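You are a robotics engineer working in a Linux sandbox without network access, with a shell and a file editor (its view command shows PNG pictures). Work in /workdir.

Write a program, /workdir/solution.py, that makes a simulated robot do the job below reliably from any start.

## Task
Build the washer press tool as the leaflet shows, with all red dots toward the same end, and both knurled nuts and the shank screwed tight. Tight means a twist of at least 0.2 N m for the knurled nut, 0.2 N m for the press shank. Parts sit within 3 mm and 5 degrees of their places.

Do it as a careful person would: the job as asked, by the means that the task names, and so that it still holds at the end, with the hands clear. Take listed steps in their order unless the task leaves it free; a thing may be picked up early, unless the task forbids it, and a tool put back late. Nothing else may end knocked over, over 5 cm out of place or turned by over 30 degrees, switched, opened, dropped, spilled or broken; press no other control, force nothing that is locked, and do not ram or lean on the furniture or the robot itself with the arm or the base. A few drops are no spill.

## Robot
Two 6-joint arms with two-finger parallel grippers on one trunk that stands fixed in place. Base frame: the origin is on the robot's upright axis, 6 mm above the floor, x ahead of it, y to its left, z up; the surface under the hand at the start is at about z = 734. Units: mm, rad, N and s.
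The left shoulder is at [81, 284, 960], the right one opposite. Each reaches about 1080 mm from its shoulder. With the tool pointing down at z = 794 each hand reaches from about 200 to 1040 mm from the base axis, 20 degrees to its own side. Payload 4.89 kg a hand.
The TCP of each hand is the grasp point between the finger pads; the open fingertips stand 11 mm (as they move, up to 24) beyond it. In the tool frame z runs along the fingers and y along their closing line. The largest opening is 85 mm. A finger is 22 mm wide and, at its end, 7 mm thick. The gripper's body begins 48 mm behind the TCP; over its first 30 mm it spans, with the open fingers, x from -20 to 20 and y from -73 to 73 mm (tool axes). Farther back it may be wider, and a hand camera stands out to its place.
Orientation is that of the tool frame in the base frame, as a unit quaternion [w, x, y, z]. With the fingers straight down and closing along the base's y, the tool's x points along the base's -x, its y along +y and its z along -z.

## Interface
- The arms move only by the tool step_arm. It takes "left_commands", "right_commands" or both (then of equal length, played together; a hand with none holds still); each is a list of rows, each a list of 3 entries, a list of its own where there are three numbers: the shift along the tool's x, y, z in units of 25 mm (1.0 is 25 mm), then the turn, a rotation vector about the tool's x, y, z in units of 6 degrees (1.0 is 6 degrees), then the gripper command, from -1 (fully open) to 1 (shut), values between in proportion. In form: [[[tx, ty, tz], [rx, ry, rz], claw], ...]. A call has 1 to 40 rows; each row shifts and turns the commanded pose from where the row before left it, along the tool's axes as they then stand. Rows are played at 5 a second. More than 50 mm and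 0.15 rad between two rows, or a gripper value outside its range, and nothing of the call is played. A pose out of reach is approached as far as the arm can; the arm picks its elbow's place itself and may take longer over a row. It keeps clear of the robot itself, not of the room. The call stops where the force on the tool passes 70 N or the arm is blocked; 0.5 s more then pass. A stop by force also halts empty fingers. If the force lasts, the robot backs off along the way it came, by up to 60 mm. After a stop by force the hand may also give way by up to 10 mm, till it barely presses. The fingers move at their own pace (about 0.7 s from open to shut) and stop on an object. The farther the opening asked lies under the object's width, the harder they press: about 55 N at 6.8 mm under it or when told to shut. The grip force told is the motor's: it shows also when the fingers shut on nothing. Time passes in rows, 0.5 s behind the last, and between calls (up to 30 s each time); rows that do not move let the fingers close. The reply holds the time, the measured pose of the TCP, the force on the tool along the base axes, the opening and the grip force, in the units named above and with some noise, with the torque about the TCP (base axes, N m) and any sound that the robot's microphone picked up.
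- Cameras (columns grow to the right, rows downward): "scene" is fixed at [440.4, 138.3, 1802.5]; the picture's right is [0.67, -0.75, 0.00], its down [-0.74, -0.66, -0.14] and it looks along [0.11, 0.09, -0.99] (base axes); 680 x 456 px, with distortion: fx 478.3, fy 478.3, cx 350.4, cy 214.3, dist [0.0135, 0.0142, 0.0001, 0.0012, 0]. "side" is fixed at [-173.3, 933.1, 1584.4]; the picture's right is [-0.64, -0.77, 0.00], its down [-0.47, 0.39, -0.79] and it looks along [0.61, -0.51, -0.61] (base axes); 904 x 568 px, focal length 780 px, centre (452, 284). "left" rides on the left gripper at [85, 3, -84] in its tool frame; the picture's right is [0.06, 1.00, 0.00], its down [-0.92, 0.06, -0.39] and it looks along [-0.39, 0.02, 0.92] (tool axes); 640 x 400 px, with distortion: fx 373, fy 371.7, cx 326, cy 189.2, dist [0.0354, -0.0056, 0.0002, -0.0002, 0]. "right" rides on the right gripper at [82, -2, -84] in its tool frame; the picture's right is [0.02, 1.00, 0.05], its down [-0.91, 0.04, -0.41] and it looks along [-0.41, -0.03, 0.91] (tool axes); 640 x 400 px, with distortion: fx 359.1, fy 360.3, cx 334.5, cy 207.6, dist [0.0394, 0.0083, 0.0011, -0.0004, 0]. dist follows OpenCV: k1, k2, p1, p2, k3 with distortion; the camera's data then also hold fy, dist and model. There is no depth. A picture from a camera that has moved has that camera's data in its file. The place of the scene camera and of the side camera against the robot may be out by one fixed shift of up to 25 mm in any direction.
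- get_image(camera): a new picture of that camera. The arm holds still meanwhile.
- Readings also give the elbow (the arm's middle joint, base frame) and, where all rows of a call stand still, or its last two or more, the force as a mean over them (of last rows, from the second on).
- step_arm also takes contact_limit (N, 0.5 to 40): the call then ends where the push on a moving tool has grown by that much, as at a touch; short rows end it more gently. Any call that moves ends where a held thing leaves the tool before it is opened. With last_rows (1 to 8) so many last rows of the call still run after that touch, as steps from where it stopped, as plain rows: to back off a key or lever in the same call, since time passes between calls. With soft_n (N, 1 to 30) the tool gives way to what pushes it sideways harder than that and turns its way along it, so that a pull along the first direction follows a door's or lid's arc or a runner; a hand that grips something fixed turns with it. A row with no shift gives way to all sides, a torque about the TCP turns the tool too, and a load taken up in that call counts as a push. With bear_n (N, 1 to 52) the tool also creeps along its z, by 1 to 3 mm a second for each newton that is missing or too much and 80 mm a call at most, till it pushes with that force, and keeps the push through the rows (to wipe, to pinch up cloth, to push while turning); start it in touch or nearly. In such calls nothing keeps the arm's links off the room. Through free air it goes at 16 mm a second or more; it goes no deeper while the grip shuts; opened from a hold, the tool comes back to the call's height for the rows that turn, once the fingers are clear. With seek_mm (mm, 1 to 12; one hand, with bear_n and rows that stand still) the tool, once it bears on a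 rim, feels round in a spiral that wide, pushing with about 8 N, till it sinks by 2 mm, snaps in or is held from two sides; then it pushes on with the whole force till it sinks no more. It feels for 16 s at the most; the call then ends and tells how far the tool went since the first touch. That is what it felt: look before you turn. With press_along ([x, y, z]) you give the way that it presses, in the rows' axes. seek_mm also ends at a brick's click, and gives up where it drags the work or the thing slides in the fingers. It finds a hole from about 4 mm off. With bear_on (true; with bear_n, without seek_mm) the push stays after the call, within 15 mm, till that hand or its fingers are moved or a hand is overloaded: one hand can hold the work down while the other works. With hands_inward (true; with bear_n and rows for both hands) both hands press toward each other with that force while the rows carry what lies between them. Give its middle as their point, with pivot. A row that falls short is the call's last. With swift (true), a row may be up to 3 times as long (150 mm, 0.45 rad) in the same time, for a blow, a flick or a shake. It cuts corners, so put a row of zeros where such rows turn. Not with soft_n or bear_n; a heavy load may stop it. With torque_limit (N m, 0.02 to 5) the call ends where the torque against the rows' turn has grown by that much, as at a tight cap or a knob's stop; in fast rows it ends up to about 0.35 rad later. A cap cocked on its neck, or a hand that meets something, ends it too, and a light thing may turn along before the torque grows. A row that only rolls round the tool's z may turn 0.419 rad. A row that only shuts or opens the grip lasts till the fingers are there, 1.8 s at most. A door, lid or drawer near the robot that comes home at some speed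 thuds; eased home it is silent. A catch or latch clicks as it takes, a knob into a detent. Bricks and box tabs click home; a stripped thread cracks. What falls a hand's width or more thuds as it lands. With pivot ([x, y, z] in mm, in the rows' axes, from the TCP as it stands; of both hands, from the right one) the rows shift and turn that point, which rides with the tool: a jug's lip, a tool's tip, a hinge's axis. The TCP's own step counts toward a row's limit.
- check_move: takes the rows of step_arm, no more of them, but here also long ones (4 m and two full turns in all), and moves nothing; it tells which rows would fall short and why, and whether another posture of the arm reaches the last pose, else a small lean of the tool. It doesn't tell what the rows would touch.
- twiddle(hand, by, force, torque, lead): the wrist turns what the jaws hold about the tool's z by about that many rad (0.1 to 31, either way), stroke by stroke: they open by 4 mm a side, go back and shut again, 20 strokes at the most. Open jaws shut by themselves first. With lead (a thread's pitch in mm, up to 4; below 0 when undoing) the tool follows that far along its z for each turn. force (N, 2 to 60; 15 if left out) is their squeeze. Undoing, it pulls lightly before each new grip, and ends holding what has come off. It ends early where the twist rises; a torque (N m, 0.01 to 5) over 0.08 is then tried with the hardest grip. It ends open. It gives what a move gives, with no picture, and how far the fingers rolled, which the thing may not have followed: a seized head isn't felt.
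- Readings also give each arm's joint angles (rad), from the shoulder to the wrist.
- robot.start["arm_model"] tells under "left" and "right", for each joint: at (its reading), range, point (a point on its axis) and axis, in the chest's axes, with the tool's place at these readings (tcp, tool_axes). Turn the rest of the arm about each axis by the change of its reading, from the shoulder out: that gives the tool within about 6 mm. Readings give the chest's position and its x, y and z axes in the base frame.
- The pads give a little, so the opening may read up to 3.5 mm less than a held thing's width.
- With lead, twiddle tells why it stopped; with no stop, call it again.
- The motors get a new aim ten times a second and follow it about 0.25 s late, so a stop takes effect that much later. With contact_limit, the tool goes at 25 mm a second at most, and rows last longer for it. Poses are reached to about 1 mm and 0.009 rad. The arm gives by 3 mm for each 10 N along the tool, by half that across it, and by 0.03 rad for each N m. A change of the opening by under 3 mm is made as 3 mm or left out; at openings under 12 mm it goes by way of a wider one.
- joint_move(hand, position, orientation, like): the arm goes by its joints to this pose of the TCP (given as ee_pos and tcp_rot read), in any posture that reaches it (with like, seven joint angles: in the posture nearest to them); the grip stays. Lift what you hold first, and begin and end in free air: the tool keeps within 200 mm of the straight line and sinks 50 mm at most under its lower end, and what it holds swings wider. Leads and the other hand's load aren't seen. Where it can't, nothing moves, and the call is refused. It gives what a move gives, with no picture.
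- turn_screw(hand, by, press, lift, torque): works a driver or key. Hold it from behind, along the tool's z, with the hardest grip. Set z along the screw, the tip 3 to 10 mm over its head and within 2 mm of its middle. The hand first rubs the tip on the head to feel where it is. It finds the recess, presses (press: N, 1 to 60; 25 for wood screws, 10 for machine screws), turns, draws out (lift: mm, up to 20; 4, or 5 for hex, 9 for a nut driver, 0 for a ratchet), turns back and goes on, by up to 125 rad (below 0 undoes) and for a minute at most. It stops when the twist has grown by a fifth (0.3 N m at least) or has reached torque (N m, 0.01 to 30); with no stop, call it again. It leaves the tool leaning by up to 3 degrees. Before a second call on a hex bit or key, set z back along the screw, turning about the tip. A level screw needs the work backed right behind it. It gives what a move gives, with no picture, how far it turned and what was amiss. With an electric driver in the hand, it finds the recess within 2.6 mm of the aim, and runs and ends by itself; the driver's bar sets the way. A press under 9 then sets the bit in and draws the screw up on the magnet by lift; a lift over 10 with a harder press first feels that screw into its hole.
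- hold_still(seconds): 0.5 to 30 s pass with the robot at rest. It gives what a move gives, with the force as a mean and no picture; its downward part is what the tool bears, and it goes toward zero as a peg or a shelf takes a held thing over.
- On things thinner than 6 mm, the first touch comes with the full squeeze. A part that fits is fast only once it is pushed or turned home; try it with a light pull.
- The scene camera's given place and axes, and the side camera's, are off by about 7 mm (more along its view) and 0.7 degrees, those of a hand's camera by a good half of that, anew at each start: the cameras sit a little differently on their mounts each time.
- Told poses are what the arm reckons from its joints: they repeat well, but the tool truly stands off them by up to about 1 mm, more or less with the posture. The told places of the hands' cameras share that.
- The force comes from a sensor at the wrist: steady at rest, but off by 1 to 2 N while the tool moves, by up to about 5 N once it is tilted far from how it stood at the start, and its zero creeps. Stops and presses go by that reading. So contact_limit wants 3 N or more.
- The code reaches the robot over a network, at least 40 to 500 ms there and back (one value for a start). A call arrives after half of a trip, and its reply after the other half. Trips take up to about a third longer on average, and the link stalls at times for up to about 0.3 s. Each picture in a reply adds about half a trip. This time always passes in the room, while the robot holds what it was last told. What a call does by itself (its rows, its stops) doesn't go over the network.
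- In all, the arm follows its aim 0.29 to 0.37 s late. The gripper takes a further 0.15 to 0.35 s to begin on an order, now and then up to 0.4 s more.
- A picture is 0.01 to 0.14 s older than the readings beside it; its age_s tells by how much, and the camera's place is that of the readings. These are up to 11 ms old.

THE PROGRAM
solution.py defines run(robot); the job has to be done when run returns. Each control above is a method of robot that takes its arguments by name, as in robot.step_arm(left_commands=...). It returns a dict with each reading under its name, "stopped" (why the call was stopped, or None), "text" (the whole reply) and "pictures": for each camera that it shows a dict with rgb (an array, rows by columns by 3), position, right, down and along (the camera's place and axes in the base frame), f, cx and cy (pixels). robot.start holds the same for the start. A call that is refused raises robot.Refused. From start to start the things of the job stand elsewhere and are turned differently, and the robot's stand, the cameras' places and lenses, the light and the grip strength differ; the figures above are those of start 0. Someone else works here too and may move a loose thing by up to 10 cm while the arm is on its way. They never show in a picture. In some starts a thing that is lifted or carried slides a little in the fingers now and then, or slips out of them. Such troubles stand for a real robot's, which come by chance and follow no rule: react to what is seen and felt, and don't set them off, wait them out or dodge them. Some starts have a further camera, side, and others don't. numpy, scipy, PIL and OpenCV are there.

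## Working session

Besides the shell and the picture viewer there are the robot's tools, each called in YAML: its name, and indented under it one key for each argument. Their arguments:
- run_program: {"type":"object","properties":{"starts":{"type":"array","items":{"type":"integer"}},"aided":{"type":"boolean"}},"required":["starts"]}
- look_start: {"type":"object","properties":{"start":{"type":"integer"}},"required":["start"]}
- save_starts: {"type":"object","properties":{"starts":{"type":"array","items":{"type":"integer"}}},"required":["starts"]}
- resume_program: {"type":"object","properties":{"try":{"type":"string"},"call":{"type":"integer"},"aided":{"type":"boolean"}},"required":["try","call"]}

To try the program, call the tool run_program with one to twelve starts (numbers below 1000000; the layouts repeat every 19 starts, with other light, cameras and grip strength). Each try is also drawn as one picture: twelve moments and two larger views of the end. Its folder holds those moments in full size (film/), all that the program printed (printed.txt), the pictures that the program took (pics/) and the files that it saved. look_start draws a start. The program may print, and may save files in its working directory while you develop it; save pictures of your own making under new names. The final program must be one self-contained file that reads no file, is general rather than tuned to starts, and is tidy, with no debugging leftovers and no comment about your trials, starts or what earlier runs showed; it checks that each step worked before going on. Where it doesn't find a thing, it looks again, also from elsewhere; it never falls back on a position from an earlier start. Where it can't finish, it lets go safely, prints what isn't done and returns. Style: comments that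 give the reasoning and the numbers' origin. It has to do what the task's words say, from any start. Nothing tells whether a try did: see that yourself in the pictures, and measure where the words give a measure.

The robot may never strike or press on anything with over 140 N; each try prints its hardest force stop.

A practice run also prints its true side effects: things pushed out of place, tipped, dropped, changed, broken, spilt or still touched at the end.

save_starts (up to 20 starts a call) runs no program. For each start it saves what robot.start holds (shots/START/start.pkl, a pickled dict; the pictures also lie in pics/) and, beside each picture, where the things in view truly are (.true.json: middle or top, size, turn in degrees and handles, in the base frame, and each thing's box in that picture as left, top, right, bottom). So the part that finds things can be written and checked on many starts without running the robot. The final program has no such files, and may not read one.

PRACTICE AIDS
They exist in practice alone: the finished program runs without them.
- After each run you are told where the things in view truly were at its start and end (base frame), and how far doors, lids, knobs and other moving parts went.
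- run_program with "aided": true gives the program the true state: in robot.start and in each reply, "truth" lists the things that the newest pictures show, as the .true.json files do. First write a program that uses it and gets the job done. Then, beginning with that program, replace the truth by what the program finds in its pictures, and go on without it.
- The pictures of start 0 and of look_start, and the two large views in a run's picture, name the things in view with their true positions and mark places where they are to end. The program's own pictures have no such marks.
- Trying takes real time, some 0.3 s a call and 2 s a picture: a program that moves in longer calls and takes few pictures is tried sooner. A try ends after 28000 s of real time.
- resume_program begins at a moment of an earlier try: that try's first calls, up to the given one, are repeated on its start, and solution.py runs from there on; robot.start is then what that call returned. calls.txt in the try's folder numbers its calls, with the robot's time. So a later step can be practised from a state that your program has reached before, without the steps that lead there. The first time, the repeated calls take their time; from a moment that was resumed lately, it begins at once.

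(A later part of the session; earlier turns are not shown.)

```bash
cd /workdir && cat src/60_plan.py src/65_move.py src/70_see.py
```

```text
# ---------------------------------------------------------------------------
# Choosing grasps
# ---------------------------------------------------------------------------

class Terrain:
    """The height of everything over the bench, mm by mm. What is above it can come and go straight up."""

    MARGINS = (1, 2, 4, 8)

    def __init__(self, things, level):
        self.low, self.level = np.array([100, -1000]), level
        height = np.full((1200, 2000), level, np.float32)
        for thing in things:
            outline = thing.outline
            grid = level_grid(np.floor(outline.min(0)) - 5, outline.max(0) + 5, 1, level).reshape(-1, 3)
            share = thing.shape.entry(local(thing.T, grid.mean(0) + 1e6 * Z), local(thing.T, grid), 0)
            np.maximum.at(height, self.cells(grid), level + 1e6 * (1 - share))
        self.height = height
        self.widened = [cv2.dilate(height, cv2.getStructuringElement(cv2.MORPH_ELLIPSE, (2 * m + 1,) * 2))
                        for m in self.MARGINS]

    def cells(self, points):
        return tuple(np.clip(np.round(points[..., :2] - self.low).astype(int), 0, (1199, 1999)).T)

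    def tightness(self, points):
        """A cost for the least sideways room around these points; infinite where they would touch."""
        cells = self.cells(points)
        for height, cost in zip(self.widened[::-1], (0, 0.3, 1.2, 3)):
            if (points[:, 2] - height[cells]).min() > 1:
                return cost
        return np.inf


# Where the pads take a round part: the middle of that stretch above its underside, and half its length.
# Pins are taken high, so that the fingers stay above the studs; rings must enter their holes halfway.
HANDLES = {"dowel": (36, 10), "pillar": (97, 13), "small ring": (11, 3), "large ring": (11, 3), "spring": (49, 11),
           "small punch": (58.5, 6), "large punch": (58.5, 6), "nut": (8.5, 5.5), "shank": (30, 14)}

Grasp = namedtuple("Grasp", "cost width tools")  # tools: poses that differ only by the part's own symmetry
Plan = namedtuple("Plan", "cost arm tool width goal")


def pinch(point, closing, up, width, lean, below, aside):
    """The tool pose whose pads cover a point, leaning about the closing line, with their lowest corner below it."""
    ahead = np.cross(closing, -up)
    axes = rot(lean * closing) @ np.c_[ahead, closing, -up]
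    side, slope = (1 if axes[:, 0] @ up <= 0 else -1), max(np.tan(abs(lean)), 1e-6)
    middle = (min(below / slope, 22 / np.cos(lean) - below * slope) - below * slope) / 2
    corner = point - below * up + (side * middle + aside) * ahead
    return pose(corner - axes @ (11 * side, 0, tip_reach(width)), axes)


def grasps(thing, scale):
    """All grasps worth trying, the plainest first."""
    shape, axes = thing.shape, thing.T[:3, :3].T
    z = thing.axis
    handles = []  # cost, point, width, how far the pads may reach below the point, closing lines, up
    if not shape.round:
        half, v = shape.halves[0], np.abs(axes[:, 2]).argmax()
        up = np.sign(axes[v, 2]) * np.eye(3)[v]
        point = shape.mids[0] + up * max(0, half[v] - 15)
        handles += [(4 * (k == 0), point, 2 * half[k], min(half[v] - 1.7, 6), [s * axes[k]], up @ axes)
                    for k, s in product(range(3), (1, -1)) if k != v and 2 * half[k] < 77]
        handles += [(5, (a, b, top - 10), d, 8, around(thing), z) for a, b, _, top, d in shape.rods if z[2] > 0.5]
    elif z[2] > 0.99:
        height, below = scale * np.array(HANDLES[thing.kind])
        handles.append((0, height * Z, shape.size[0], below, around(thing), z))
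    else:
        length = shape.size[2]
        width = shape.rods[0, 4] if "punch" in thing.kind else shape.size[0]
        if z[2] < -0.99:
            handles.append((0, min(length / 2, 18) * Z, width, min(length / 2 - 1.7, 8), around(thing), -z))
        else:
            deepest = min(10, width / 2 - 1.2)
            handles += [(cost, share * length * Z, width, deepest, [s * unit(np.cross(z, Z))], Z)
                        for (cost, share), s in product([(0, 0.5), (1, 0.7), (1, 0.3)], (1, -1))]
            if abs(z[2]) < 0.2 and 30 < length < 77:
                handles += [(2, length / 2 * Z, length, deepest, [s * z], unit(Z - z * z[2])) for s in (1, -1)]
    found, asides = [], [0, 3, -3, 6, -6] + [10, -10, 14, -14] * (not shape.round)
    for cost, point, width, deepest, lines, up in handles:
        for lean, depth, aside in product(np.radians(np.arange(-60, 61, 7.5)), (1, 0.6, 0.35), asides):
            # Off their middle the pads must still cover a pin, which they don't when they lean far.
            covered = aside == 0 or abs(np.tan(lean)) < depth * deepest / 16 and (abs(aside) < 7 or len(lines) == 1)
            if covered and (depth > 0.5 or depth * deepest > 2.5):
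                tool = partial(pinch, apply(thing.T, point), up=up, width=width, lean=lean, below=depth * deepest, aside=aside)
                found.append(Grasp(cost + 3 * abs(lean) + 4 * lean ** 2 + 4 * (1 - depth) + abs(aside) / 3, width,
                                   partial(map, tool, lines)))
    return sorted(found, key=lambda grasp: grasp.cost)


def opening_for(width):
    """3 mm of play on each side; under 12 mm the jaws would first open wider by themselves."""
    return max(width + 6, 13)


class Planner:
    """Chooses the arm and the hand's pose: within reach, clear of all else, and as upright as can be."""

    def __init__(self, arms, terrain, scale, tried):
        self.arms, self.terrain, self.scale, self.tried = arms, terrain, scale, tried

    def easiest(self, arm, tools, points, rise, bound=np.inf):
        """Cost and index of the best tool pose under a bound; the hand must also reach this rise above it."""
        costs = []
        for n, T in enumerate(tools):
            if T[2, 2] < -0.48 and (strain := max(arm.strain(T), arm.strain(shifted(T, rise * Z)))) < 0.93:
                repeats = sum(norm((T - old)[:3, 3]) < 20 and norm((T - old)[:3, :3]) < 0.5 for old in self.tried)
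                costs.append((strain + 0.15 * abs(arm.wrist(T)[2]) + 8 * (1 + T[2, 2]) + 1.5 * repeats, n))
        best = np.inf, None
        for cost, n in sorted(costs):
            if cost < bound and (cost := cost + self.terrain.tightness(arm.body(tools[n], points))) < bound:
                best, bound = (cost, n), cost
        return best

    def transfer(self, thing, goals, rise, square=False):
        """The cheapest way to take the thing to one of the goal poses, coming down on it from this rise.

        With square, the tool's z must run along the part's own axis, as for screwing it on.
        """
        goals = np.array(goals)
        if thing.shape.reversible and thing.axis[2] < 0.8:
            goals = np.vstack([goals, goals @ thing.shape.flip])
        best = Plan(np.inf, None, None, None, None)
        for grasp, arm in product(grasps(thing, self.scale), self.arms):
            if grasp.cost >= best.cost:
                break
            tools, points = list(grasp.tools()), hand_points(round(grasp.width), round(opening_for(grasp.width) + 1))
            hold = inv(tools[0]) @ thing.T
            if square and (norm(hold[:2, 3]) > 0.1 or hold[2, 2] > -0.9999):
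                continue
            if thing.distance(apply(tools[0], points[points[:, 2] < -47])).min() < 2:
                continue
            taking, n = self.easiest(arm, tools, points, 35, best.cost - grasp.cost)
            if n is not None:
                ends = goals @ inv(thing.T) @ tools[n]
                level = np.abs(ends[:, 2, 1]) < abs(tools[n][2, 1]) + 0.1  # no finger much lower than the other
                leaving, m = self.easiest(arm, ends[level], points, rise, best.cost - grasp.cost - taking)
                if m is not None:
                    best = Plan(grasp.cost + taking + leaving, arm, tools[n], grasp.width, goals[level][m])
        return best if best.arm else None

    def leave(self, arm, goals):
        """The best of these poses for the thing that the arm holds."""
        points = hand_points(round(arm.width), round(opening_for(arm.width) + 1))
        n = self.easiest(arm, np.array(goals) @ inv(arm.load.T), points, 30)[1]
        return None if n is None else goals[n]

    def touch(self, point, opening, rise):
        """An arm and a pose with its fingertips on a point: upright if possible, and with the nearer hand."""
        for lean, arm in product((0, 0.15, 0.3), sorted(self.arms, key=lambda arm: norm(arm.T[:3, 3] - point))):
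            tools = [pinch(point, rot(yaw * Z) @ Y, Z, opening, s * lean, 0.1, 0)
                     for yaw, s in product(np.radians(np.arange(0, 360, 10)), (1, -1))]
            n = self.easiest(arm, [shifted(T, 2 * Z) for T in tools], hand_points(opening, opening), rise)[1]
            if n is not None:
                return arm, tools[n]
        return None, None

    def brace(self, arm, spots, busy, work):
        """A route that takes shut fingertips to 8 mm above one of the spots, while the busy hand rolls at its work.

        The hand leans toward its own side and comes in along its own axis. Spots with a long lever go first.
        """
        points, swept, links = hand_points(0, 0), Thing("hand", SWEPT, work), busy.skeleton(work)

        def clear(T):
            body = arm.body(T, points[::3])
            return (swept.distance(body).min() > 12 and arm.strain(T) < 0.85 and self.terrain.tightness(body) < 1
                    and norm(arm.skeleton(T)[:, None] - links, axis=2).min() > 200)

        tips, rolls = points[points[:, 2] > 20], sorted(np.arange(-2.5, 2.6, 0.5), key=abs)
        spots = sorted(spots, key=lambda spot: -norm(spot - work[:3, 3]))
        for turns in ((0.6, 0.3, 0.9, 0, 1.2), (-0.3, -0.6)):
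            for spot, lean, turn, roll in product(spots, (0.75, 0.6, 0.9, 1.05), turns, rolls):
                away = rot(-arm.sign * turn * Z) @ unit((arm.base - spot) * (1, 1, 0))
                axes = tool_axes(heading(-away) + roll, lean * np.cross(Z, away))
                heights = tips @ axes[2]
                tool = pose(spot + 8 * Z - axes @ tips[heights < heights.min() + 1].mean(0), axes)
                route = [arm.parking, tool @ pose(-200 * Z), tool]
                if clear(tool) and all(map(clear, arm.path(route, 25))):
                    return route
        return None

# ---------------------------------------------------------------------------
# Moving about
# ---------------------------------------------------------------------------

class Mover:
    """Both arms over one bench. One works while the other waits out of its way."""

    def __init__(self, robot):
        self.robot = robot
        self.arms = [Arm(robot, side) for side in ("left", "right")]
        self.world = None

    def nearest_arm(self, spot):
        """The arm to look at a spot with; a load would be in its camera's way."""
        return min(self.arms, key=lambda arm: (arm.load is not None, norm(arm.base - spot)))

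    def other(self, arm):
        return self.arms[arm is self.arms[0]]

    def park(self, arm):
        if norm((arm.T - arm.parking)[:3, 3]) > 20:
            self.carry(arm, arm.parking)

    def travel(self, arm, goal):
        self.park(self.other(arm))
        self.carry(arm, goal)

    def carry(self, arm, goal):
        """Up, across above all that stands near the way, and down; round the leaflet if need be."""
        if self.world is None:
            return arm.move(goal)
        points = hand_points(round(arm.width), round(arm.opening))[::5]
        if arm.load:
            points = np.vstack([points, arm.load.outline])
        way = [arm.aim] + arm.line(arm.aim, goal)
        height = self.world.top_near([T[:3, 3] for T in way], 200) + 20 - min((points @ T[2, :3]).min() for T in way)
        enough = min(15, *(self.leaflet_gap(arm, T, points) - 1 for T in (arm.aim, goal)))
        for up, back in ((0, 0), (70, 0), (70, 100), (70, 200)):
            first, last = (arm.within_reach(shifted(T, max(0, height + up - T[2, 3]) * Z)) for T in (arm.aim, goal))
            route = [first, *(shifted(T, -np.clip(T[0, 3] - 450, 0, back) * X) for T in (first, last)), last]
            if all(self.leaflet_gap(arm, T, points) > enough for T in arm.path(route)):
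                break
        arm.move(*route, goal)

    def leaflet_gap(self, arm, T, points):
        return min((leaflet.distance(arm.body(T, points)).min() for leaflet in self.world.of_kind("leaflet")), default=np.inf)

    def look_at(self, arm, spot, yaw, height):
        """A picture of a spot, with the TCP this high over the bench and the tool leaning if reach demands it."""
        outward = np.cross(unit((spot - arm.base) * (1, 1, 0)), Z)
        for lean in np.arange(0, 0.9, 0.05):
            axes = tool_axes(yaw, lean * outward)
            T = pose(spot + axes[:, 2] * (self.world.level + height - spot[2]) / axes[2, 2], axes)
            if arm.strain(T) < 0.9 and self.leaflet_gap(arm, T, hand_points(85, 85)[::10]) > 15:
                break
        else:
            return self.look_at(arm, spot + 40 * unit((600, 0, spot[2]) - spot), 0.8 * yaw, height)
        if not arm.load and arm.opening < 60:
            self.carry(arm, arm.within_reach(shifted(arm.aim, max(0, T[2, 3] - arm.T[2, 3]) * Z)))
            arm.opening = 60
        self.travel(arm, T)
        return arm.look()

    def two_looks(self, arm, spot, tool):
        """Two close pictures nearly a quarter turn apart, the second with the hand turned as in this tool pose."""
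        facing = arm.wrist(pose(spot, DOWN))[0]
        roll = np.clip(wrap(heading(-tool[:3, 0]) - facing), -2.5, 2.5)
        height = max(self.world.top_near([spot], 130) - self.world.level, 45) + 45
        return [self.look_at(arm, spot, facing + r, height) for r in (roll - np.copysign(1.3, roll), roll)]


# ---------------------------------------------------------------------------
# Keeping track of where things are
# ---------------------------------------------------------------------------

ROUGH_LEVEL = 740  # the bench's stated height; only a first guess, which the cameras then correct
SURVEY_HEIGHT = 205  # from here a picture covers 30 by 50 cm, and a dowel is still 8 pixels wide


class Scout(Mover):
    sweeps_left = 0  # how often the whole bench may still be searched for the present step

    def survey(self):
        """Calibrate the cameras on the bolster, then find the bench, the leaflet and all parts."""
        for _ in range(3):
            for arm in self.arms:
                self.park(arm)
            scene = View(self.robot.get_image(camera="scene")["pictures"]["scene"], Camera())
            rough = self.spot_bolster([scene]) or self.spot_bolster(self.overview())
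            left, right = [rough and self.calibrate(arm, rough.centre) for arm in self.arms]
            if left and right and norm(left.centre - right.centre) < 6:
                break
        else:
            raise Mishap("the bolster was not found")
        # The scene camera's mount: whatever takes the bolster that it sees onto the measured one.
        seen = fit(right.at(pose(rough.T[:3, 3], right.T[:3, :3])), [scene], (), (6, 5, 4, 3, 2, 2),
                   np.array([30, 30, 30, 1e-3, 1e-3, 0.02]))
        scene.camera.mount = inv(scene.told) @ right.T @ inv(seen.T) @ scene.told
        bench = find_bench(scene, right.T[:3, 3])
        self.world = World(bench, right, find_leaflet(scene, bench, right.T[:3, 3]))
        self.sweep()

    def overview(self):
        """Pictures of the bench's middle from well above the leaflet."""
        arm, views = self.arms[0], []
        for y in (300, 50, -200):
            arm.move(pose((480, y, ROUGH_LEVEL + 380), tool_axes(0, -0.2 * Y)))
            views.append(arm.look())
        return views

    @staticmethod
    def spot_bolster(views):
        views[0].camera.learn_mat(views)
        return find_bolster(views, (250, -800), (1200, 800), ROUGH_LEVEL)

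    def calibrate(self, arm, spot):
        """The bolster as this arm's camera measures it from all sides, unless the pictures disagree."""
        views, facing = [], rot(arm.wrist(pose(spot, DOWN))[0] * Z)
        arm.camera = Camera()
        for height, yaw, *lean in ((250, 0, 0, 0), (150, 1.2, 0, 0), (140, 2.4, 0, 0), (170, 1.2, 0.4, -0.2),
                                   (170, 0, 0, -0.45), (170, -1.2, -0.4, -0.2), (140, -2.4, 0, 0), (250, -1.2, 0, 0),
                                   (130, 0, 0, 0)):
            axes = facing @ tool_axes(yaw, (*lean, 0))
            self.travel(arm, arm.within_reach(pose(spot + axes[:, 2] * height / axes[2, 2], axes)))
            views.append(arm.look())
        arm.camera.learn_mat(views)
        bolster = find_bolster(views, spot - 200, spot + 200, ROUGH_LEVEL)
        if bolster and calibrate(bolster, views, (20, 16, 12, 8, 6, 4, 3, 3, 2, 2, 1.5)) > 0.7:
            # The scene camera errs by up to 25 mm, 7 mm and 0.7 degrees; any more, and the bolster has been moved.
            return bolster if norm((bolster.centre - spot)[:2]) < 65 else None
        return None

    def sweep(self):
        """Look over all of the bench within reach, and find everything loose on it anew."""
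        world, views = self.world, []
        bench = world.bench
        front = local(bench.T, world.bolster.T[:3, 3]) * Y - bench.shape.size[0] / 2 * X
        for arm in self.arms[::-1]:
            for n, aside in enumerate((70, 210, 350, 490)):
                for depth in (40, 175, 310)[::1 - 2 * (n % 2)]:
                    spot = apply(bench.T, front + (depth, arm.sign * aside, 0))
                    views.append(self.look_at(arm, spot, heading(bench.T[:3, 0]), SURVEY_HEIGHT))
        if not world.track_bolster(best_views(views, world.bolster.centre)):
            self.regain_bolster()
        world.start_over(views)
        note("sweep: missing", world.missing(KIT))

    def look_around(self, spot):
        """Pictures that cover where a thing can be after a move of 10 cm, or after a fall."""
        arm, spot = self.nearest_arm(spot), np.r_[spot[:2], self.world.level]
        facing = arm.wrist(pose(spot, DOWN))[0]
        return [self.look_at(arm, spot + rot(facing * Z) @ (x, y, 0), facing + roll, SURVEY_HEIGHT)
                for x, y, roll in ((-80, -80, 0), (80, -80, 0), (0, -40, 1.3), (0, 40, -1.3), (80, 80, 0), (-80, 80, 0))]

    def regain_bolster(self):
        views = self.look_around(self.world.bolster.centre)
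        if not self.world.track_bolster(views, self.world.moved_bolster(views)):
            raise Mishap("the bolster is no longer in sight")

    def search_near(self, spot):
        world, views = self.world, self.look_around(spot)
        if world.bolster.distance(spot) < 150:
            world.track_bolster(views)
        for thing in world.loose():
            if norm((thing.centre - spot)[:2]) < 150:
                world.update(thing, best_views(views, thing.centre))
        world.find(PARTS, views, spot - 230, spot + 230)
        world.lost.clear()
        note("searched near", spot, "missing", world.missing(PARTS))

    def search(self, kind):
        """The loose parts of a kind. If none is known: look closely at all that is unexplained, then at the whole bench."""
        world = self.world
        if world.lost:
            self.search_near(world.lost[0])
        for again in (False, True):
            if again and self.sweeps_left and not world.loose(kind):
                self.sweeps_left -= 1
                self.sweep()
            while world.doubts and not world.loose(kind):
                spot = world.doubts.pop(0)
                arm = self.nearest_arm(spot)
                views = [view for yaw in (-2, 2) for view in self.two_looks(arm, spot, pose(axes=tool_axes(yaw)))]
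                world.find([kind], views, spot - 50, spot + 50, close=True)
                note("close look", spot, world.missing(PARTS))
        if not world.loose(kind):
            raise Mishap(f"no {kind} is in sight")
        return world.loose(kind)
```

```bash
cd /workdir && cat src/75_handle.py
```

```text
# ---------------------------------------------------------------------------
# Taking things and putting them down
# ---------------------------------------------------------------------------

# One picture tells depth poorly, so each fit of a held thing keeps one coordinate. Just gripped, it is still
# at the height that was measured before. Later it may have sagged, or swung about the closing line.
GRIPPED = np.array([2, 2, 0.02, 0.01, 0.005, 0.01])
SAGGED = np.array([0.02, 1, 3, 0.01, 0.01, 0.01])
SWUNG = np.array([1, 1, 5, 0.01, 0.2, 0.01])


class Handler(Scout):
    def __init__(self, robot):
        super().__init__(robot)
        self.tried = []  # the grasps that were tried for the present step; others go first

    def planner(self, *without, arms=None):
        things = [t for t in self.world.things if t not in without]
        return Planner(arms or self.arms, Terrain(things, self.world.level), self.world.scale, self.tried)

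    def take(self, things, plan_for, arms=None):
        """Take the thing with the best plan, after measuring it closely. Returns the plan, if there is one."""
        world = self.world
        plans = [(plan_for(self.planner(thing, arms=arms), thing), thing) for thing in things]
        plan, thing = min((p for p in plans if p[0]), key=lambda p: p[0].cost, default=(None, None))
        if plan is None:
            return None
        arm = plan.arm
        if not world.update(thing, self.two_looks(arm, thing.centre, plan.tool)):
            raise Mishap(f"the {thing.kind} is no longer where it was")
        plan = plan_for(self.planner(thing, arms=[arm]), thing)
        if plan is None:
            return None
        note("take", thing.kind, arm.side, "cost", plan.cost, "at", thing.centre, "tilt", np.degrees(np.arccos(min(1, thing.axis[2]))), "lean", np.degrees(np.arccos(min(1, -plan.tool[2, 2]))))
        self.clasp(plan, thing)
        world.things.remove(thing)
        arm.load = thing.at(inv(arm.T) @ thing.T)
        arm.load.T, arm.load_match = self.fit_load(arm, arm.look(), arm.load.T, GRIPPED)
        arm.first_hold = arm.load.T
        note("load", arm.load.T[:3, 3], (arm.held.T - thing.T)[:3, 3] @ arm.T[:3, :3], arm.load_match)
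        # The heaviest part weighs under 12 N; a harder pull means that something hangs on.
        if arm.feel(arm.within_reach(shifted(arm.aim, 30 * Z)), 5, 25):
            if arm.holding:
                self.release(arm)
            raise Mishap(f"the {thing.kind} did not come along")
        return plan

    def clasp(self, plan, thing):
        """Close the fingers on a thing, after a last look from just above it."""
        arm, tool, closing = plan.arm, plan.tool, plan.tool[:3, 1]
        self.tried.append(tool)
        arm.opening = opening_for(plan.width)
        above = shifted(tool, 30 * unit(Z - closing * closing[2]))
        self.travel(arm, above)
        arm.settle(above)
        view, others = arm.look(), self.world.besides(thing)
        seen = fit(thing, [view], others)
        note("last look", seen.centre - thing.centre, match(seen, [view], others))
        if match(seen, [view], others) < 0.7 * POOR_MATCH or norm(seen.centre - thing.centre) > 2.5:
            raise Mishap(f"the {thing.kind} has moved")
        if arm.feel(tool, 5, 6) and norm((arm.T - tool)[:3, 3]) > 1.5:
            raise Mishap(f"the fingers met something beside the {thing.kind}")
        arm.grip(plan.width - 8)  # the full squeeze needs 6.8 mm
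        note("gripped", arm.width - plan.width, arm.force)
        if not (arm.holding and -4.5 < arm.width - plan.width < 2.5):
            raise Mishap(f"the fingers closed to {arm.width:.0f} mm, which is not the {thing.kind}'s width")

    def fit_load(self, arm, view, start, sigma, reaches=CLOSE):
        """The held thing's pose in the tool frame, fitted from this start, and its match."""
        closing = arm.T[:3, 1]
        ahead = unit(np.cross(Z, closing))
        pads = pose(apply(arm.T, 15 * Z), np.c_[ahead, closing, np.cross(ahead, closing)])
        seen = fit(arm.load.at(arm.T @ start), [view], self.world.things, reaches, sigma, pads)
        return inv(arm.T) @ seen.T, match(seen, [view], self.world.things)

    def check_load(self, arm):
        """Measure how the thing sits in the fingers now. Returns the picture."""
        if not arm.holding:
            raise Mishap(f"the {arm.load.kind} slipped out of the fingers")
        view = arm.look()
        T, quality = self.fit_load(arm, view, arm.first_hold, SAGGED)
        note("load now", arm.load.at(T).centre - arm.load.at(arm.first_hold).centre, np.degrees(rotvec(T @ inv(arm.first_hold)))[1], quality)
        if quality > 0.85 * arm.load_match and norm((T - arm.first_hold)[:3, 3]) < 1.6:
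            T = self.fit_load(arm, view, arm.first_hold, GRIPPED)[0]
        else:
            starts = [shifted(turned(arm.first_hold, pitch * Y, 15 * Z), (x, 0, z))
                      for x, z, pitch in product((-5, 0, 5), (-5, 0, 5, 10), (-0.4, -0.2, 0, 0.2, 0.4))]
            sags = [shifted(arm.first_hold, z * arm.T[2, :3]) for z in range(-15, 10, 3)]
            for sigma, tries, luck in ((SAGGED, sags, 0.06), (SWUNG, starts, 0.13)):  # luck: what freedom alone gains
                best = max((self.fit_load(arm, view, start, sigma, (10,) + CLOSE) for start in tries), key=lambda f: f[1])
                note("load far", arm.load.at(best[0]).centre - arm.load.at(arm.first_hold).centre, np.degrees(rotvec(best[0] @ inv(arm.first_hold)))[1], best[1])
                if best[1] > quality + luck:
                    T, quality = best
                    note("SLID")
        arm.load.T = T
        view.hands.append(arm.held)
        return view

    def release(self, arm, thing=None):
        self.world.things.append(thing or arm.held)
        arm.load = None
        arm.grip(opening_for(arm.width))
        arm.move(arm.within_reach(shifted(arm.aim, 35 * Z)), step=10)

    def set_down(self, arm, goal):
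        self.travel(arm, shifted(goal @ inv(arm.load.T), 25 * Z))
        self.check_load(arm)
        tool = goal @ inv(arm.load.T)
        arm.move(shifted(tool, 20 * Z), step=10)
        if not arm.feel(shifted(tool, 5 * Z), 5, 6):
            arm.feel(shifted(tool, -12 * Z), 1, 4)
        note("set down", arm.load.kind, arm.held.centre, (arm.T - tool)[:3, 3])
        thing = arm.held
        self.release(arm, thing)
        if 0.1 < abs(thing.axis[2]) < 0.99 or thing.outline[:, 2].min() > self.world.level + 3:  # it topples or drops
            self.world.forget(thing)

    def lift_clear(self, arm):
        """Lift the held thing gently above all that it might hang on. Returns whether it came free."""
        rise = self.world.top_near([arm.held.centre], arm.load.shape.radius + 10) + 25 - arm.held.outline[:, 2].min()
        return rise < 0 or not arm.feel(arm.within_reach(shifted(arm.aim, rise * Z)), 5, 25)

    def free_hands(self):
        """After a mishap: note what was dropped, put down what is still held, and open the fingers."""
        for arm in self.arms:
            if arm.load and not arm.holding:
                self.world.lost.append(arm.held.centre)
                arm.load = None
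            if arm.load and not self.lift_clear(arm):
                self.release(arm)
            elif arm.load:
                planner = self.planner()
                goals = (planner.leave(arm, rests) for rests in self.world.rests_aside(arm.held, self.arms))
                goal = next((G for G in goals if G is not None), None)
                if goal is None:
                    arm.feel(shifted(arm.aim, -200 * Z), 5, 6)
                    self.release(arm)
                else:
                    self.set_down(arm, goal)
            elif arm.opening < arm.width - 1:
                arm.grip(opening_for(arm.width))

    def move_aside(self, thing):
        """Put a thing on free bench, as nearly upright as it can be turned."""
        for goals in self.world.rests_aside(thing, self.arms):
            plan = self.take([thing], lambda planner, t: planner.transfer(t, goals, 30))
            if plan:
                self.set_down(plan.arm, plan.goal)
                return True
        return False

    def make_ready(self, thing):
        """Bring a thing one step nearer to being taken as its seat needs: move it, or else a neighbour."""
        if self.move_aside(thing):
            return
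        *_, goals = self.world.rests_aside(thing, self.arms)
        near = sorted((t for t in self.world.loose() if t is not thing), key=lambda t: t.distance(thing.centre))[:4]
        for group in [[t] for t in near] + [near]:
            if self.planner(thing, *group).transfer(thing, goals, 30) and any(self.move_aside(t) for t in group):
                return
        self.world.forget(thing, ghost=True)  # perhaps it was misjudged
        raise Mishap(f"the fingers can't get at the {thing.kind}")

    def bring_near(self, threads):
        """Pull the bolster by a stud until an upright hand can work at each of these points above it."""
        world, bolster = self.world, self.world.bolster

        def strain(T):
            return max(min(arm.strain(pose(point, DOWN)) for arm in self.arms) for point in apply(T, threads))

        if strain(bolster.T) < 0.85:
            return
        arm = self.nearest_arm(bolster.centre)
        if not world.track_bolster(self.two_looks(arm, bolster.centre, pose(axes=DOWN))):
            self.regain_bolster()
        stud, way, end, blockers = min(world.pulls(), key=lambda pull: norm(pull.way) + 60 * len(pull.blockers)
                                       + 60 * max(strain(pull.end), 0.4) + 1000 * max(strain(pull.end), 0.75)
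                                       + 40 * (norm(pull.way) > 46))  # it should stay within 5 cm of its place
        note("pull", way, strain(bolster.T), strain(end), [t.kind for t in blockers])
        for thing in blockers:
            self.move_aside(thing)
        plan = self.planner(bolster).transfer(stud, [shifted(stud.T, way)], 30)
        if plan is None:
            raise Mishap("the bolster stands out of reach")
        self.clasp(plan, bolster)
        plan.arm.feel(shifted(plan.arm.aim, way), 3, 35)
        world.move_bolster(end)
        plan.arm.grip(opening_for(plan.width))
        if not world.track_bolster(self.two_looks(plan.arm, bolster.centre, plan.tool)):
            self.regain_bolster()
```

```bash
cd /workdir && cat src/80_job.py
```

```text
# ---------------------------------------------------------------------------
# The job
# ---------------------------------------------------------------------------

# The leaflet's steps 2 to 13: each part's place on the bolster, the height of its underside
# where it first meets what it goes into or over, and how far short of home the fingers must let go.
Seat = namedtuple("Seat", "kind x y z entry short")
SEATS = [*(Seat("dowel", *p, 10, 22, 0) for p in DOWELS),
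         Seat("die plate", 0, 0, 22, 60, 0),
         Seat("large ring", 18, 0, 22, 36, 7.5), Seat("small ring", -18, 0, 22, 36, 7.5),
         *(Seat("strip guide", 0, y, 36, 60, 0) for y in (20, -20)),
         Seat("stripper plate", 0, 0, 44, 60, 0),
         *(Seat("nut", *p, 54, 62, 0) for p in STUDS),
         *(Seat("pillar", *p, 4, 22, 0) for p in PILLARS),
         *(Seat("spring", *p, 22, 114, 0) for p in PILLARS),
         Seat("punch plate", 0, 0, 82, 114, 0),
         Seat("large punch", 18, 0, 45, 100, 4.5), Seat("small punch", -18, 0, 45, 100, 4.5),
         Seat("backing plate", 0, 0, 100, 124, 0),
         Seat("shank", 0, 0, 116, 124, 0)]
LEADS = {"nut": 1.25, "shank": 1.5}  # the pitches of M8 and M10
TWIST = 0.4  # in N m, twice what counts as tight
# Where to aim on each try, along and across the hand. The chamfers catch about a mm, and the camera
# on the hand judges less well along its own line of sight.
AIMS = [(0, 0), (0, 0), (1, 0), (-1, 0), (0, 1), (0, -1), (2, 0), (-2, 0)]


class Job(Handler):
    def __init__(self, robot):
        super().__init__(robot)
        self.faults = []  # what is amiss, to be told at the end

    def build(self):
        self.survey()
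        for seat in SEATS:
            self.mount(seat)

    def mount(self, seat):
        """Get one part into its seat, beginning anew from what is seen whenever something goes wrong."""
        world, trouble = self.world, f"the {seat.kind} could not be taken as its seat needs"
        self.tried, self.sweeps_left = [], 2
        for _ in range(12):
            try:
                self.free_hands()
                if seat not in world.built:
                    self.advance(seat)
                if seat in world.built:
                    return self.inspect(seat)
            except (Mishap, self.robot.Refused) as mishap:
                trouble = str(mishap)
                note("MISHAP", trouble)
        raise Mishap(trouble)

    def advance(self, seat):
        world, arms = self.world, self.arms
        if not world.built or seat.kind in LEADS:
            # The TCP stands up to 45 mm above the end of a thread.
            self.bring_near([world.scale * np.array([s.x, s.y, s.entry + 45]) for s in SEATS
                             if s.kind in LEADS and (s == seat or not world.built)])
        things = self.search(seat.kind)
        things = list(filter(world.on_bolster, things)) or things  # one that fell there is in the way
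        if seat.kind in LEADS and len(self.tried) < 5:
            arms = [arm for arm in arms if self.leaves_room(arm, seat)] or arms
        plan = self.take(things, partial(self.plan_seat, seat), arms)
        if plan:
            self.insert(plan, seat)
        else:
            self.make_ready(min(things, key=lambda t: norm(t.centre - world.bolster.centre)))

    def leaves_room(self, arm, seat):
        """Whether this arm can screw a part home while the other one holds the bolster."""
        middle, below = self.world.scale * np.array(HANDLES[seat.kind])
        work = pose(apply(self.world.home(seat), (middle - below + tip_reach(20)) * Z), DOWN)
        return arm.strain(shifted(work, 20 * Z)) < 0.9 and self.holding_route(arm, work) is not None

    def holding_route(self, busy, work):
        """The other hand's route to a spot 8 mm inside the bolster's rim."""
        rim = self.world.scale * np.array([(x, y, 22) for x in range(-87, 88, 29) for y in (-47, 47)])
        return self.planner().brace(self.other(busy), apply(self.world.bolster.T, rim), busy, work)

    def plan_seat(self, seat, planner, thing):
        """A plan that ends with the red dot toward the bolster's. A pin held aslant may be let go early."""
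        shape, way = thing.shape, seat.entry - seat.z
        spins = np.radians(np.arange(0, 360, 10 if shape.round else 180 if shape.dot is None else 360))
        for short in [seat.short] + [0.65 * way] * (shape.round and seat.kind not in LEADS):
            goals = [self.world.home(seat) @ pose(self.world.scale * short * Z, rot(a * Z)) for a in spins]
            plan = planner.transfer(thing, goals, self.world.scale * (way - short) + 12, square=seat.kind in LEADS)
            if plan:
                return plan
        return None

    def insert(self, plan, seat):
        """Bring the held part over its seat, measure both in one picture, lower it and let go."""
        arm, world = plan.arm, self.world
        entry = world.scale * (seat.entry - seat.z)
        short = arm.load.at(plan.goal).centre[2] - arm.load.at(world.home(seat)).centre[2]
        fitting = inv(world.home(seat)) @ shifted(plan.goal, -short * Z)

        def above(gap):
            return shifted(world.home(seat) @ fitting, (entry + gap) * Z) @ inv(arm.load.T)

        self.travel(arm, arm.within_reach(above(20)))
        for along, across in AIMS:
            if not world.track_bolster(self.look_past_load(arm)):
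                self.regain_bolster()
                self.travel(arm, arm.within_reach(above(20)))
                world.track_bolster(self.look_past_load(arm))
            if seat.kind in LEADS and (norm(arm.load.T[:2, 3]) > 1.8 or norm(arm.load.axis[:2]) > 0.04):
                raise Mishap(f"the {seat.kind} sits askew in the fingers")
            sideways = arm.T[:3, 1]
            arm.settle(shifted(above(4), along * np.cross(sideways, Z) + across * sideways))
            if self.lower(arm, seat, entry, short):
                break
            if arm.feel(above(10), 5, 15) and arm.holding:  # it is in far enough to stick
                break
        else:
            raise Mishap(f"the {seat.kind} did not go into its seat")
        stuck = self.height(arm.held, seat) > short + 2
        if seat.kind in LEADS:
            self.screw(arm, seat)
        world.built[seat] = arm.load.at(world.home(seat) @ fitting)
        self.release(arm, world.built[seat])
        if seat.kind == "dowel" or stuck and seat.kind not in LEADS:
            self.press(seat)

    def look_past_load(self, arm):
        """Pictures of the bolster under a held part; from both sides, if less than 30 cm of its edges show."""
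        views, here = [self.check_load(arm)], arm.aim
        if len(views[0].outline(self.world.bolster, self.world.things)[0]) * self.world.bolster.shape.spacing < 300:
            for side in (-50, 50):
                arm.move(arm.within_reach(shifted(here, side * self.world.bolster.T[:3, 1])))
                views.append(self.check_load(arm))
            arm.move(here)
        return views

    def height(self, thing, seat):
        return thing.centre[2] - thing.at(self.world.home(seat)).centre[2]

    def lower(self, arm, seat, entry, short):
        """Lower the held part, slowly through the entry. Returns whether it got to where it may be let go."""
        def down_to(height, step, limit):
            return arm.feel(shifted(arm.aim, (height - self.height(arm.held, seat)) * Z), step, limit)

        free = arm.force
        note("above", local(self.world.home(seat), arm.held.T[:3, 3]), "entry", entry, free)
        if seat.kind in LEADS:
            return down_to(0, 1, 4) and self.catch_thread(arm, free)
        for height, step, limit in ((max(entry - 6, short), 1, 6), (short - 1.5, 4, 10)):
            if down_to(height, step, limit) and self.height(arm.held, seat) > short + 1.5:
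                note("touch", local(self.world.home(seat), arm.held.T[:3, 3]))
                arm.push(14)  # the pads slip from about 24 N on
                note("pushed", local(self.world.home(seat), arm.held.T[:3, 3]), arm.held.axis[:2] * 57.3, arm.force - free)
                if self.height(arm.held, seat) > (entry - 4 if arm.load.shape.round else 3):
                    arm.wiggle(12)
                    note("wiggled", local(self.world.home(seat), arm.held.T[:3, 3]), arm.held.axis[:2] * 57.3, arm.force - free)
                arm.relax(free)
                if self.height(arm.held, seat) > height + 1:
                    break
        if not arm.holding:
            raise Mishap(f"the {seat.kind} slipped out of the fingers")
        note("end", local(self.world.home(seat), arm.held.T[:3, 3]), arm.force - free)
        # A dowel may stick after 2 mm and then stands by itself; a loose pin would still topple there.
        depth = 2 if seat.kind == "dowel" or arm.load.shape.squat else 5
        return self.height(arm.held, seat) < (entry - depth if arm.load.shape.round else short + 3)

    @staticmethod
    def catch_thread(arm, free):
        """Give the part a third of a turn under a light push. Returns whether it then holds against a light pull.

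        A nut holds the hand back; the shank lifts the punch plate along, which weighs 7 to 11 N.
        """
        rolls = np.linspace(0, min(2.2, 2.8 - arm.wrist(arm.T)[2]), 8)
        arm.play([arm.aim @ pose(axes=rot(roll * Z)) for roll in rolls], bear_n=6)
        down = arm.aim
        caught = arm.feel(shifted(down, 8 * Z), 1, 7 + max(0, (arm.force - free)[2])) or (free - arm.force)[2] > 4
        note("caught", caught, arm.force - free)
        if caught:
            arm.play(arm.line(arm.aim, shifted(down, 1.5 * Z), 2))
        arm.relax(free)
        return caught and arm.holding

    @contextmanager
    def bolster_held(self, busy):
        """Hold the bolster down with the other hand, if that can be done; else it may turn before a thread is tight."""
        arm, route = self.other(busy), self.holding_route(busy, shifted(busy.T, -6 * Z))
        if route is None:
            yield
            return
        parking, outside, above = route
        arm.opening = 0
        try:
            with suppress(Mishap):
                arm.move(outside)
                arm.move(above, step=20)
                arm.hold_down(30)
            note("brace", local(self.world.bolster.T, apply(arm.T, 24 * Z)), arm.force, busy.force)
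            yield
        finally:
            note("unbrace", arm.force)
            with suppress(Mishap):
                arm.move(shifted(arm.aim, 20 * Z), outside, parking)

    def screw(self, arm, seat):
        """Run the part down its thread and tighten it. If the twist rises early, it sits cocked: undo it."""
        def twiddle(by, **options):
            reply = self.robot.twiddle(hand=arm.side, by=by, lead=float(np.copysign(lead, by)), **options)
            for each in self.arms:
                each.read(reply)
            arm.aim, arm.opening = arm.T, arm.width
            note("twiddled", local(self.world.home(seat), arm.held.T[:3, 3]), arm.held.axis[:2] * 57.3, arm.width, way_left)
            return reply.get("fingers rolled", 0), "torque asked" in (reply["stopped"] or "")

        lead, squeeze, way_left = LEADS[seat.kind], arm.opening, self.height(arm.held, seat)
        with self.bolster_held(arm):
            for _ in range(7):
                rolled, tight = twiddle(31, torque=TWIST)
                way_left -= rolled / (2 * np.pi) * lead
                # It was no passing snag if a fresh grip gets it no farther. Well past the thread's end, something slips.
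                if tight and rolled < 1 or way_left < -3:
                    break
                # The tool follows the thread only about half of the way, and would lose the knurl.
                arm.move(shifted(arm.aim, (max(way_left, 0) - self.height(arm.held, seat)) * Z))
            if way_left > 3.5:
                twiddle(-31)
                arm.grip(squeeze)
                raise Mishap(f"the {seat.kind} did not run down its thread")
        if not tight:
            self.faults.append(f"the {seat.kind} could not be screwed tight")

    def press(self, seat):
        """Push a part home with the fingertips, which straddle the pillar or stud that stands through it."""
        thing, entry = self.world.built[seat], self.world.scale * (seat.entry - seat.z)
        opening = {"spring": 19, "punch plate": 16, "backing plate": 16}.get(seat.kind, 0)
        top = apply(self.world.home(seat), (thing.shape.size[2] if thing.shape.round else thing.shape.boxes[0, 3]) * Z)
        arm, tool = self.planner(thing).touch(top, opening, entry + 10)
        if arm is None:
            return
        self.travel(arm, shifted(tool, (entry + 15) * Z))
        arm.grip(opening)
        if arm.feel(shifted(tool, -4 * Z), 3, 4):
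            # A dowel may need up to 49 N. The push grows by stages, as it overshoots where the part gives way.
            for force in (25, 40, 52, 52, 52, 52, 52, 52) if thing.shape.round else (30, 30):
                note("press", (arm.T - tool)[:3, 3])
                before = arm.T[2, 3]
                arm.push(force)
                if arm.T[2, 3] < tool[2, 3] or force > 50 and arm.T[2, 3] > before - 0.2:
                    break
        note("pressed", (arm.T - tool)[:3, 3], arm.force)
        arm.move(arm.within_reach(shifted(arm.aim, 40 * Z)), step=10)

    def inspect(self, seat):
        """See that a part is home, and press it if it stands high. One that stays out counts as loose again."""
        world, thing = self.world, self.world.built[seat]
        for presses_left in (2, 1, 0):
            arm = min(self.arms, key=lambda a: norm(a.T[:3, 3] - thing.centre))
            views = self.two_looks(arm, thing.centre, arm.T)
            if not world.track_bolster(views):
                self.regain_bolster()
                views = self.two_looks(arm, thing.centre, arm.T)
            lifts = np.arange(0, world.scale * (seat.entry - seat.z) + 2, 3)
            # A round part's seat keeps it upright, and too little of it shows to tell a tilt.
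            seen, quality = world.measure([thing.at(shifted(thing.T, lift * Z)) for lift in lifts], views,
                                          world.besides(thing), UPRIGHT if thing.shape.round else LOOSE)
            off = seen.centre - thing.centre
            note("SEATED", seat.kind, off, np.degrees(rotvec(seen.T @ inv(thing.T))), quality)
            there, last = quality > POOR_MATCH and norm(off[:2]) < 3, seat.kind in LEADS or not presses_left
            if there and off[2] < (2.5 if last else 1.6):  # 3 mm are allowed, and the cameras err by up to 1
                return
            if last or not there:
                break
            self.press(seat)
        del world.built[seat]
        thing.T = seen.T
        world.update(thing, views)
        raise Mishap(f"the {seat.kind} is not in its seat")

    def withdraw(self):
        """Put down whatever is held and take both hands out of the way."""
        for _ in range(3):
            with suppress(Mishap, self.robot.Refused):
                self.free_hands()
                for arm in self.arms:
                    self.park(arm)
                return


def run(robot):
    job = Job(robot)
    try:
        job.build()
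    except (Mishap, robot.Refused) as mishap:
        left = [seat.kind for seat in SEATS if job.world is None or seat not in job.world.built]
        job.faults += [str(mishap), f"not in place: {', '.join(left) or 'nothing'}"]
    finally:
        job.withdraw()
    print(f"Not finished: {'; '.join(job.faults)}." if job.faults else "The washer press tool is built.")
```

```bash
cd /workdir && cat dev/util.py | tail -45; cat dev/t12.py; cat dev/t14.py; cat dev/sum.py; grep -n -E "bolster \[|MISHAP|take |SEATED" runs/021_start58/log.txt | tail -45 | cut -c1-150
```

```text
        v=View(p,r.camera); v.hands=[r.hands[0].at(v.told@inv(r.told)@r.hands[0].T)]; v.cam=c; out[int(n)]=v
    return out
def hit(v,u,w,z,flip=True):
    r=v.rays([(639-u,399-w) if flip else (u,w)])[0]; return v.eye+r*(z-v.eye[2])/r[2]
def ortho(V,T,half,res,maxd=420):
    g=np.stack(np.meshgrid(np.arange(-half[0],half[0],res),-np.arange(-half[1],half[1],res),[0.]),-1)[:,:,0];P=apply(T,g);L=[]
    for v in V:
        uv=v.project(P);im=sample(v.rgb.astype(np.float32),uv);im[~v.inside(uv)|(norm(P-v.eye,axis=-1)>maxd)]=np.nan
        if np.isfinite(im).mean()>.05:L.append(im)
    import warnings;warnings.simplefilter('ignore')
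    return np.ascontiguousarray(np.nan_to_num(np.nanmedian(L,0))[...,::-1].astype(np.uint8))
NAME={'locating dowel':'dowel','small die ring':'small ring','large die ring':'large ring','guide pillar':'pillar','urethane spring':'spring','press tool bolster':'bolster'}
def loadw(s,found=False):
    V,M,tr,k,T=loadc(s); m,fx=pickle.load(open(f'/workdir/data/fix{s}.pkl','rb')); M['scene'].mount=m
    fx=[Thing(a,Shape(b),c) for a,b,c in fx]; W=World(fx[0],Thing('bolster',KIT['bolster'][1].scaled(k),T),None); W.things+=fx[1:]
    if found: W.things+=[Thing(a,W.shapes[a],b) for a,b in pickle.load(open(f'/workdir/data/found{s}.pkl','rb'))]
    return V,W,tr
class FakeRobot: start=pickle.load(open('/workdir/shots/0/start.pkl','rb'))
Shape.squat=property(lambda s:s.size[2]<=s.size[0],lambda s,v:None)
class Run:
    """offline access to a try: r=Run('009_start2'); r.view(n), r.things(n), r.held(n)"""
    def __init__(s,name,state='end'):
        s.d=glob.glob(f'/workdir/runs/{name}')[0]; s.job=pickle.load(open(f'{s.d}/state_{state}.pkl','rb'))[0]; s.W=s.job.world; s.W.__dict__.setdefault('ghosts',[])
        s.log={v[0]:v for v in pickle.load(open(s.d+'/views.pkl','rb'))}; s.off=0
        have=sorted(glob.glob(s.d+'/pics/*t.png'),key=lambda f:int(os.path.basename(f).split('_')[0])); s.file=dict(zip(sorted(s.log)[::-1],have[::-1]))
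    def view(s,n):
        _,side,T,w,*_=s.log[n]; f=s.file[n][:-4]; p=json.load(open(f+'.json')); p['rgb']=cv2.imread(f+'.png')[...,::-1]
        return View(p,s.job.arms[side=='right'].camera,[Thing('hand',hand_shape(round(w)),T)])
    def things(s,n): return [Thing(k,s.W.shapes[k],T) for k,T in s.log[n][5]]
    def held(s,n): h=s.log[n][4]; return h and Thing(h[0],s.W.shapes[h[0]],h[1])
    def show(s,ns,sc=1,cols=3,dots=True):
        ims=[]
        for n in ns:
            n=min(s.log,key=lambda m:abs(m-n)); im=overlay(s.view(n),([s.held(n)] if s.held(n) else [])+s.things(n),sc,dots=dots)[::-1,::-1].copy(); cv2.putText(im,str(n),(5,20),0,.6,(0,0,255),2); ims.append(im)
        sheet(ims,min(cols,len(ims)))
    def zoom(s,ns,point,half=45,sc=4,cols=4,dots=False):
        ims=[]
        for n in ns:
            n=min(s.log,key=lambda m:abs(m-n)); v=s.view(n); u=v.project(np.array([point],float))[0][:2]
            im=cv2.getRectSubPix(np.ascontiguousarray(v.rgb[...,::-1]) if hasattr(v,'rgb') else cv2.imread(s.file[n]),(2*half,2*half),tuple(map(float,u)))
            im=cv2.resize(im,None,fx=sc,fy=sc,interpolation=cv2.INTER_CUBIC)[::-1,::-1].copy(); cv2.putText(im,str(n),(5,20),0,.6,(0,0,255),2); ims.append(im)
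        sheet(ims,min(cols,len(ims)))
    def survey(s):
        n=int([l for l in open(s.d+'/log.txt') if 'saved s' in l][0].split()[0])
        return [s.view(k) for k in [k for k in sorted(s.log) if k<=n][-24:]]
# re-run the survey's search on logged runs and compare with what the run had
from util import *
import sys,lib
def nt(*a):
    if a[0]=='found': print('   ',a[1],a[2].round(),round(a[3][2],2),round(a[4],2))
lib.note=nt
for name in sys.argv[1:]:
    r=Run(name,'s'); W=r.W; V=r.survey(); W.rails=[]; W.ghosts=[]; old=W.loose(); t0=time.time()
    W.start_over(V)
    d=lambda A,B:[(a.kind,a.centre.round().tolist()) for a in A if not any(a.kind==b.kind and norm(a.centre-b.centre)<4 for b in B)]
    print(name,'%.0fs'%(time.time()-t0),'missing',W.missing(KIT),'new',d(W.loose(),old),'gone',d(old,W.loose()),flush=True)
# brace feasibility
from t8 import *
for s in map(int,sys.argv[1:]):
    J=setup(s); W=J.world; print(s,end=' ')
    st=lambda T:max(min(a.strain(pose(p,DOWN)) for a in J.arms) for p in apply(T,[W.scale*np.array([q.x,q.y,q.entry+45]) for q in SEATS if q.kind in LEADS]))
    while st(W.bolster.T)>.85: W.bolster.T=shifted(W.bolster.T,-5*X)
    for seat in SEATS:
        t=(W.loose(seat.kind) or [None])[0]
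        if seat.kind in LEADS:
            t0=time.time(); arms=[a for a in J.arms if J.leaves_room(a,seat)]; t0=time.time()-t0
            P=[(J.plan_seat(seat,J.planner(u,arms=arms),u),u) for u in W.loose(seat.kind)]; P=[p for p in P if p[0]]
            if P: t=min(P,key=lambda p:p[0].cost)[1]
            o=''
            for a in arms:
                w=pose(apply(W.home(seat),(28 if seat.kind=='nut' else 42)*Z),DOWN); r=J.holding_route(a,w)
                o+=' %s:'%a.side[0]+('%.0f/%.0f'%(norm((apply(r[2],24*Z)-w[:3,3])[:2]),np.degrees(np.arccos(-r[2][2,2]))) if r else 'LOST')
            print(seat.kind,o or 'NONE','direct' if P else 'RELAY','%.0fs'%t0,end=' | ',flush=True)
        if t: W.things.remove(t)
        t=Thing(seat.kind,W.shapes[seat.kind],W.home(seat)); W.things.append(t); W.built[seat]=t
    print()
import sys,glob,re
for d in sorted(glob.glob(f'/workdir/runs/{sys.argv[1]}_*'),key=lambda d:int(d.split('start')[1])):
    out=[];tries=0;ev=[];t=0
    for l in open(d+'/log.txt'):
        m=re.match(r'(\d+) (\d+) (.*)',l)
        if not m:
            if 'Error' in l: ev.append(l.strip()[:100])
            continue
        n,t,s=m.groups()
        if s.startswith('above'): tries+=1
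        elif s.startswith(('MISHAP','GAVE')): ev.append(f'<{n} '+s.replace('MISHAP ','').replace('the ','')[:60]+'>')
        elif s.startswith('SLID'): ev.append(f'SLID@{n}')
        elif s.startswith('sweep') and '[]' not in s: ev.append(s[7:])
        elif s.startswith(('set down','pull')): ev.append(s.split(' [')[0])
        elif s.startswith('DONE'): ev.append('DONE')
        elif s.startswith('saved'):
            k=s.split()[1]
            if tries>1 or ev: out.append(f'#{k}'+(f'x{tries}' if tries>1 else '')+' '+' '.join(ev[:7])+(f' ..{len(ev)} {ev[-1]}' if len(ev)>7 else ''))
            tries=0;ev=[]; last=k if k!='end' else last
    print(d.split('/')[-1],f't={t} last={last}',' | '.join(out))
225:535 1447 bolster [-0.28 -0.25  0.  ] 0.03 0.8
227:535 1447 SEATED spring [-0.71 -0.08 -0.48] [-0.   -0.   -0.03] 0.73
230:539 1457 take spring right cost 1.99 at [ 783.23 -216.08  786.83] tilt 0.0 lean 15.0
235:550 1476 bolster [-0.04  0.85 -0.04] -0.02 0.79
238:560 1502 bolster [-0.24 -0.19 -0.19] 0.02 0.77
240:560 1502 SEATED spring [ 0.05  0.5  -0.88] [-0.   -0.    0.06] 0.71
243:565 1518 take punch plate left cost 0.4 at [877.58 258.7  778.71] tilt 0.0 lean 0.0
259:579 1542 bolster [ 0.35 -0.88  0.87] -0.08 0.74
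262:589 1564 bolster [-0.09 -0.16  0.4 ] 0.02 0.77
264:589 1564 SEATED punch plate [ 0.55  0.19 -0.44] [-0.   -0.   -0.08] 0.77
267:594 1581 take large punch right cost 2.85 at [ 977.29 -127.19  776.  ] tilt 0.0 lean 15.0
272:601 1593 MISHAP the large punch did not come along
273:614 1615 bolster [ 0.4   0.32 -1.33] 0.05 0.79
278:618 1624 take large punch right cost 3.06 at [ 977.56 -126.76  775.56] tilt 0.0 lean 15.0
283:627 1641 bolster [ -7.76  13.89 -15.4 ] -0.03 0.67
284:640 1670 bolster [-0.49 -0.49  0.52] -0.03 0.75
286:643 1686 bolster [ -6.28  13.88 -14.61] -0.02 0.67
293:653 1707 bolster [-4.33  9.52 -9.38] -0.03 0.66
294:667 1738 bolster [ 0.06 -0.07  0.09] -0.03 0.74
296:670 1753 bolster [ -6.6   13.29 -14.23] 0.02 0.66
303:681 1775 bolster [ -5.09  11.23 -11.57] -0.02 0.66
304:695 1806 bolster [-0.06  0.08 -0.05] -0.0 0.73
306:699 1822 bolster [ -7.08  14.28 -15.53] 0.01 0.67
313:710 1845 bolster [ -5.45  11.4  -11.6 ] 0.05 0.66
314:724 1876 bolster [ 0.04 -0.04 -0.22] 0.04 0.74
316:727 1891 bolster [ -7.04  14.01 -15.13] -0.02 0.67
323:738 1914 bolster [ -5.33  10.87 -10.6 ] -0.05 0.66
324:752 1945 bolster [0.05 0.04 0.1 ] -0.03 0.75
326:756 1961 bolster [ -7.26  14.22 -15.29] 0.01 0.68
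333:766 1982 bolster [ -5.62  11.49 -11.59] -0.01 0.66
334:779 2012 bolster [ 0.01 -0.04  0.17] 0.01 0.74
336:781 2026 MISHAP the right hand did not arrive: stopped in row 20 (right hand): the held thing left the tool; the commanded pose is now the measure
337:794 2049 bolster [-0.21  0.59 -0.88] 0.11 0.8
342:870 2200 bolster [-0.03 -0.21  1.04] -0.04 0.79
350:919 2361 MISHAP no large punch is in sight
351:969 2434 bolster [ 0.09  0.09 -0.33] -0.02 0.78
359:1017 2592 MISHAP no large punch is in sight
360:1017 2592 MISHAP no large punch is in sight
361:1017 2592 MISHAP no large punch is in sight
362:1017 2592 MISHAP no large punch is in sight
363:1017 2592 MISHAP no large punch is in sight
364:1017 2592 MISHAP no large punch is in sight
365:1017 2592 MISHAP no large punch is in sight
366:1017 2592 MISHAP no large punch is in sight
367:1017 2592 MISHAP no large punch is in sight
```

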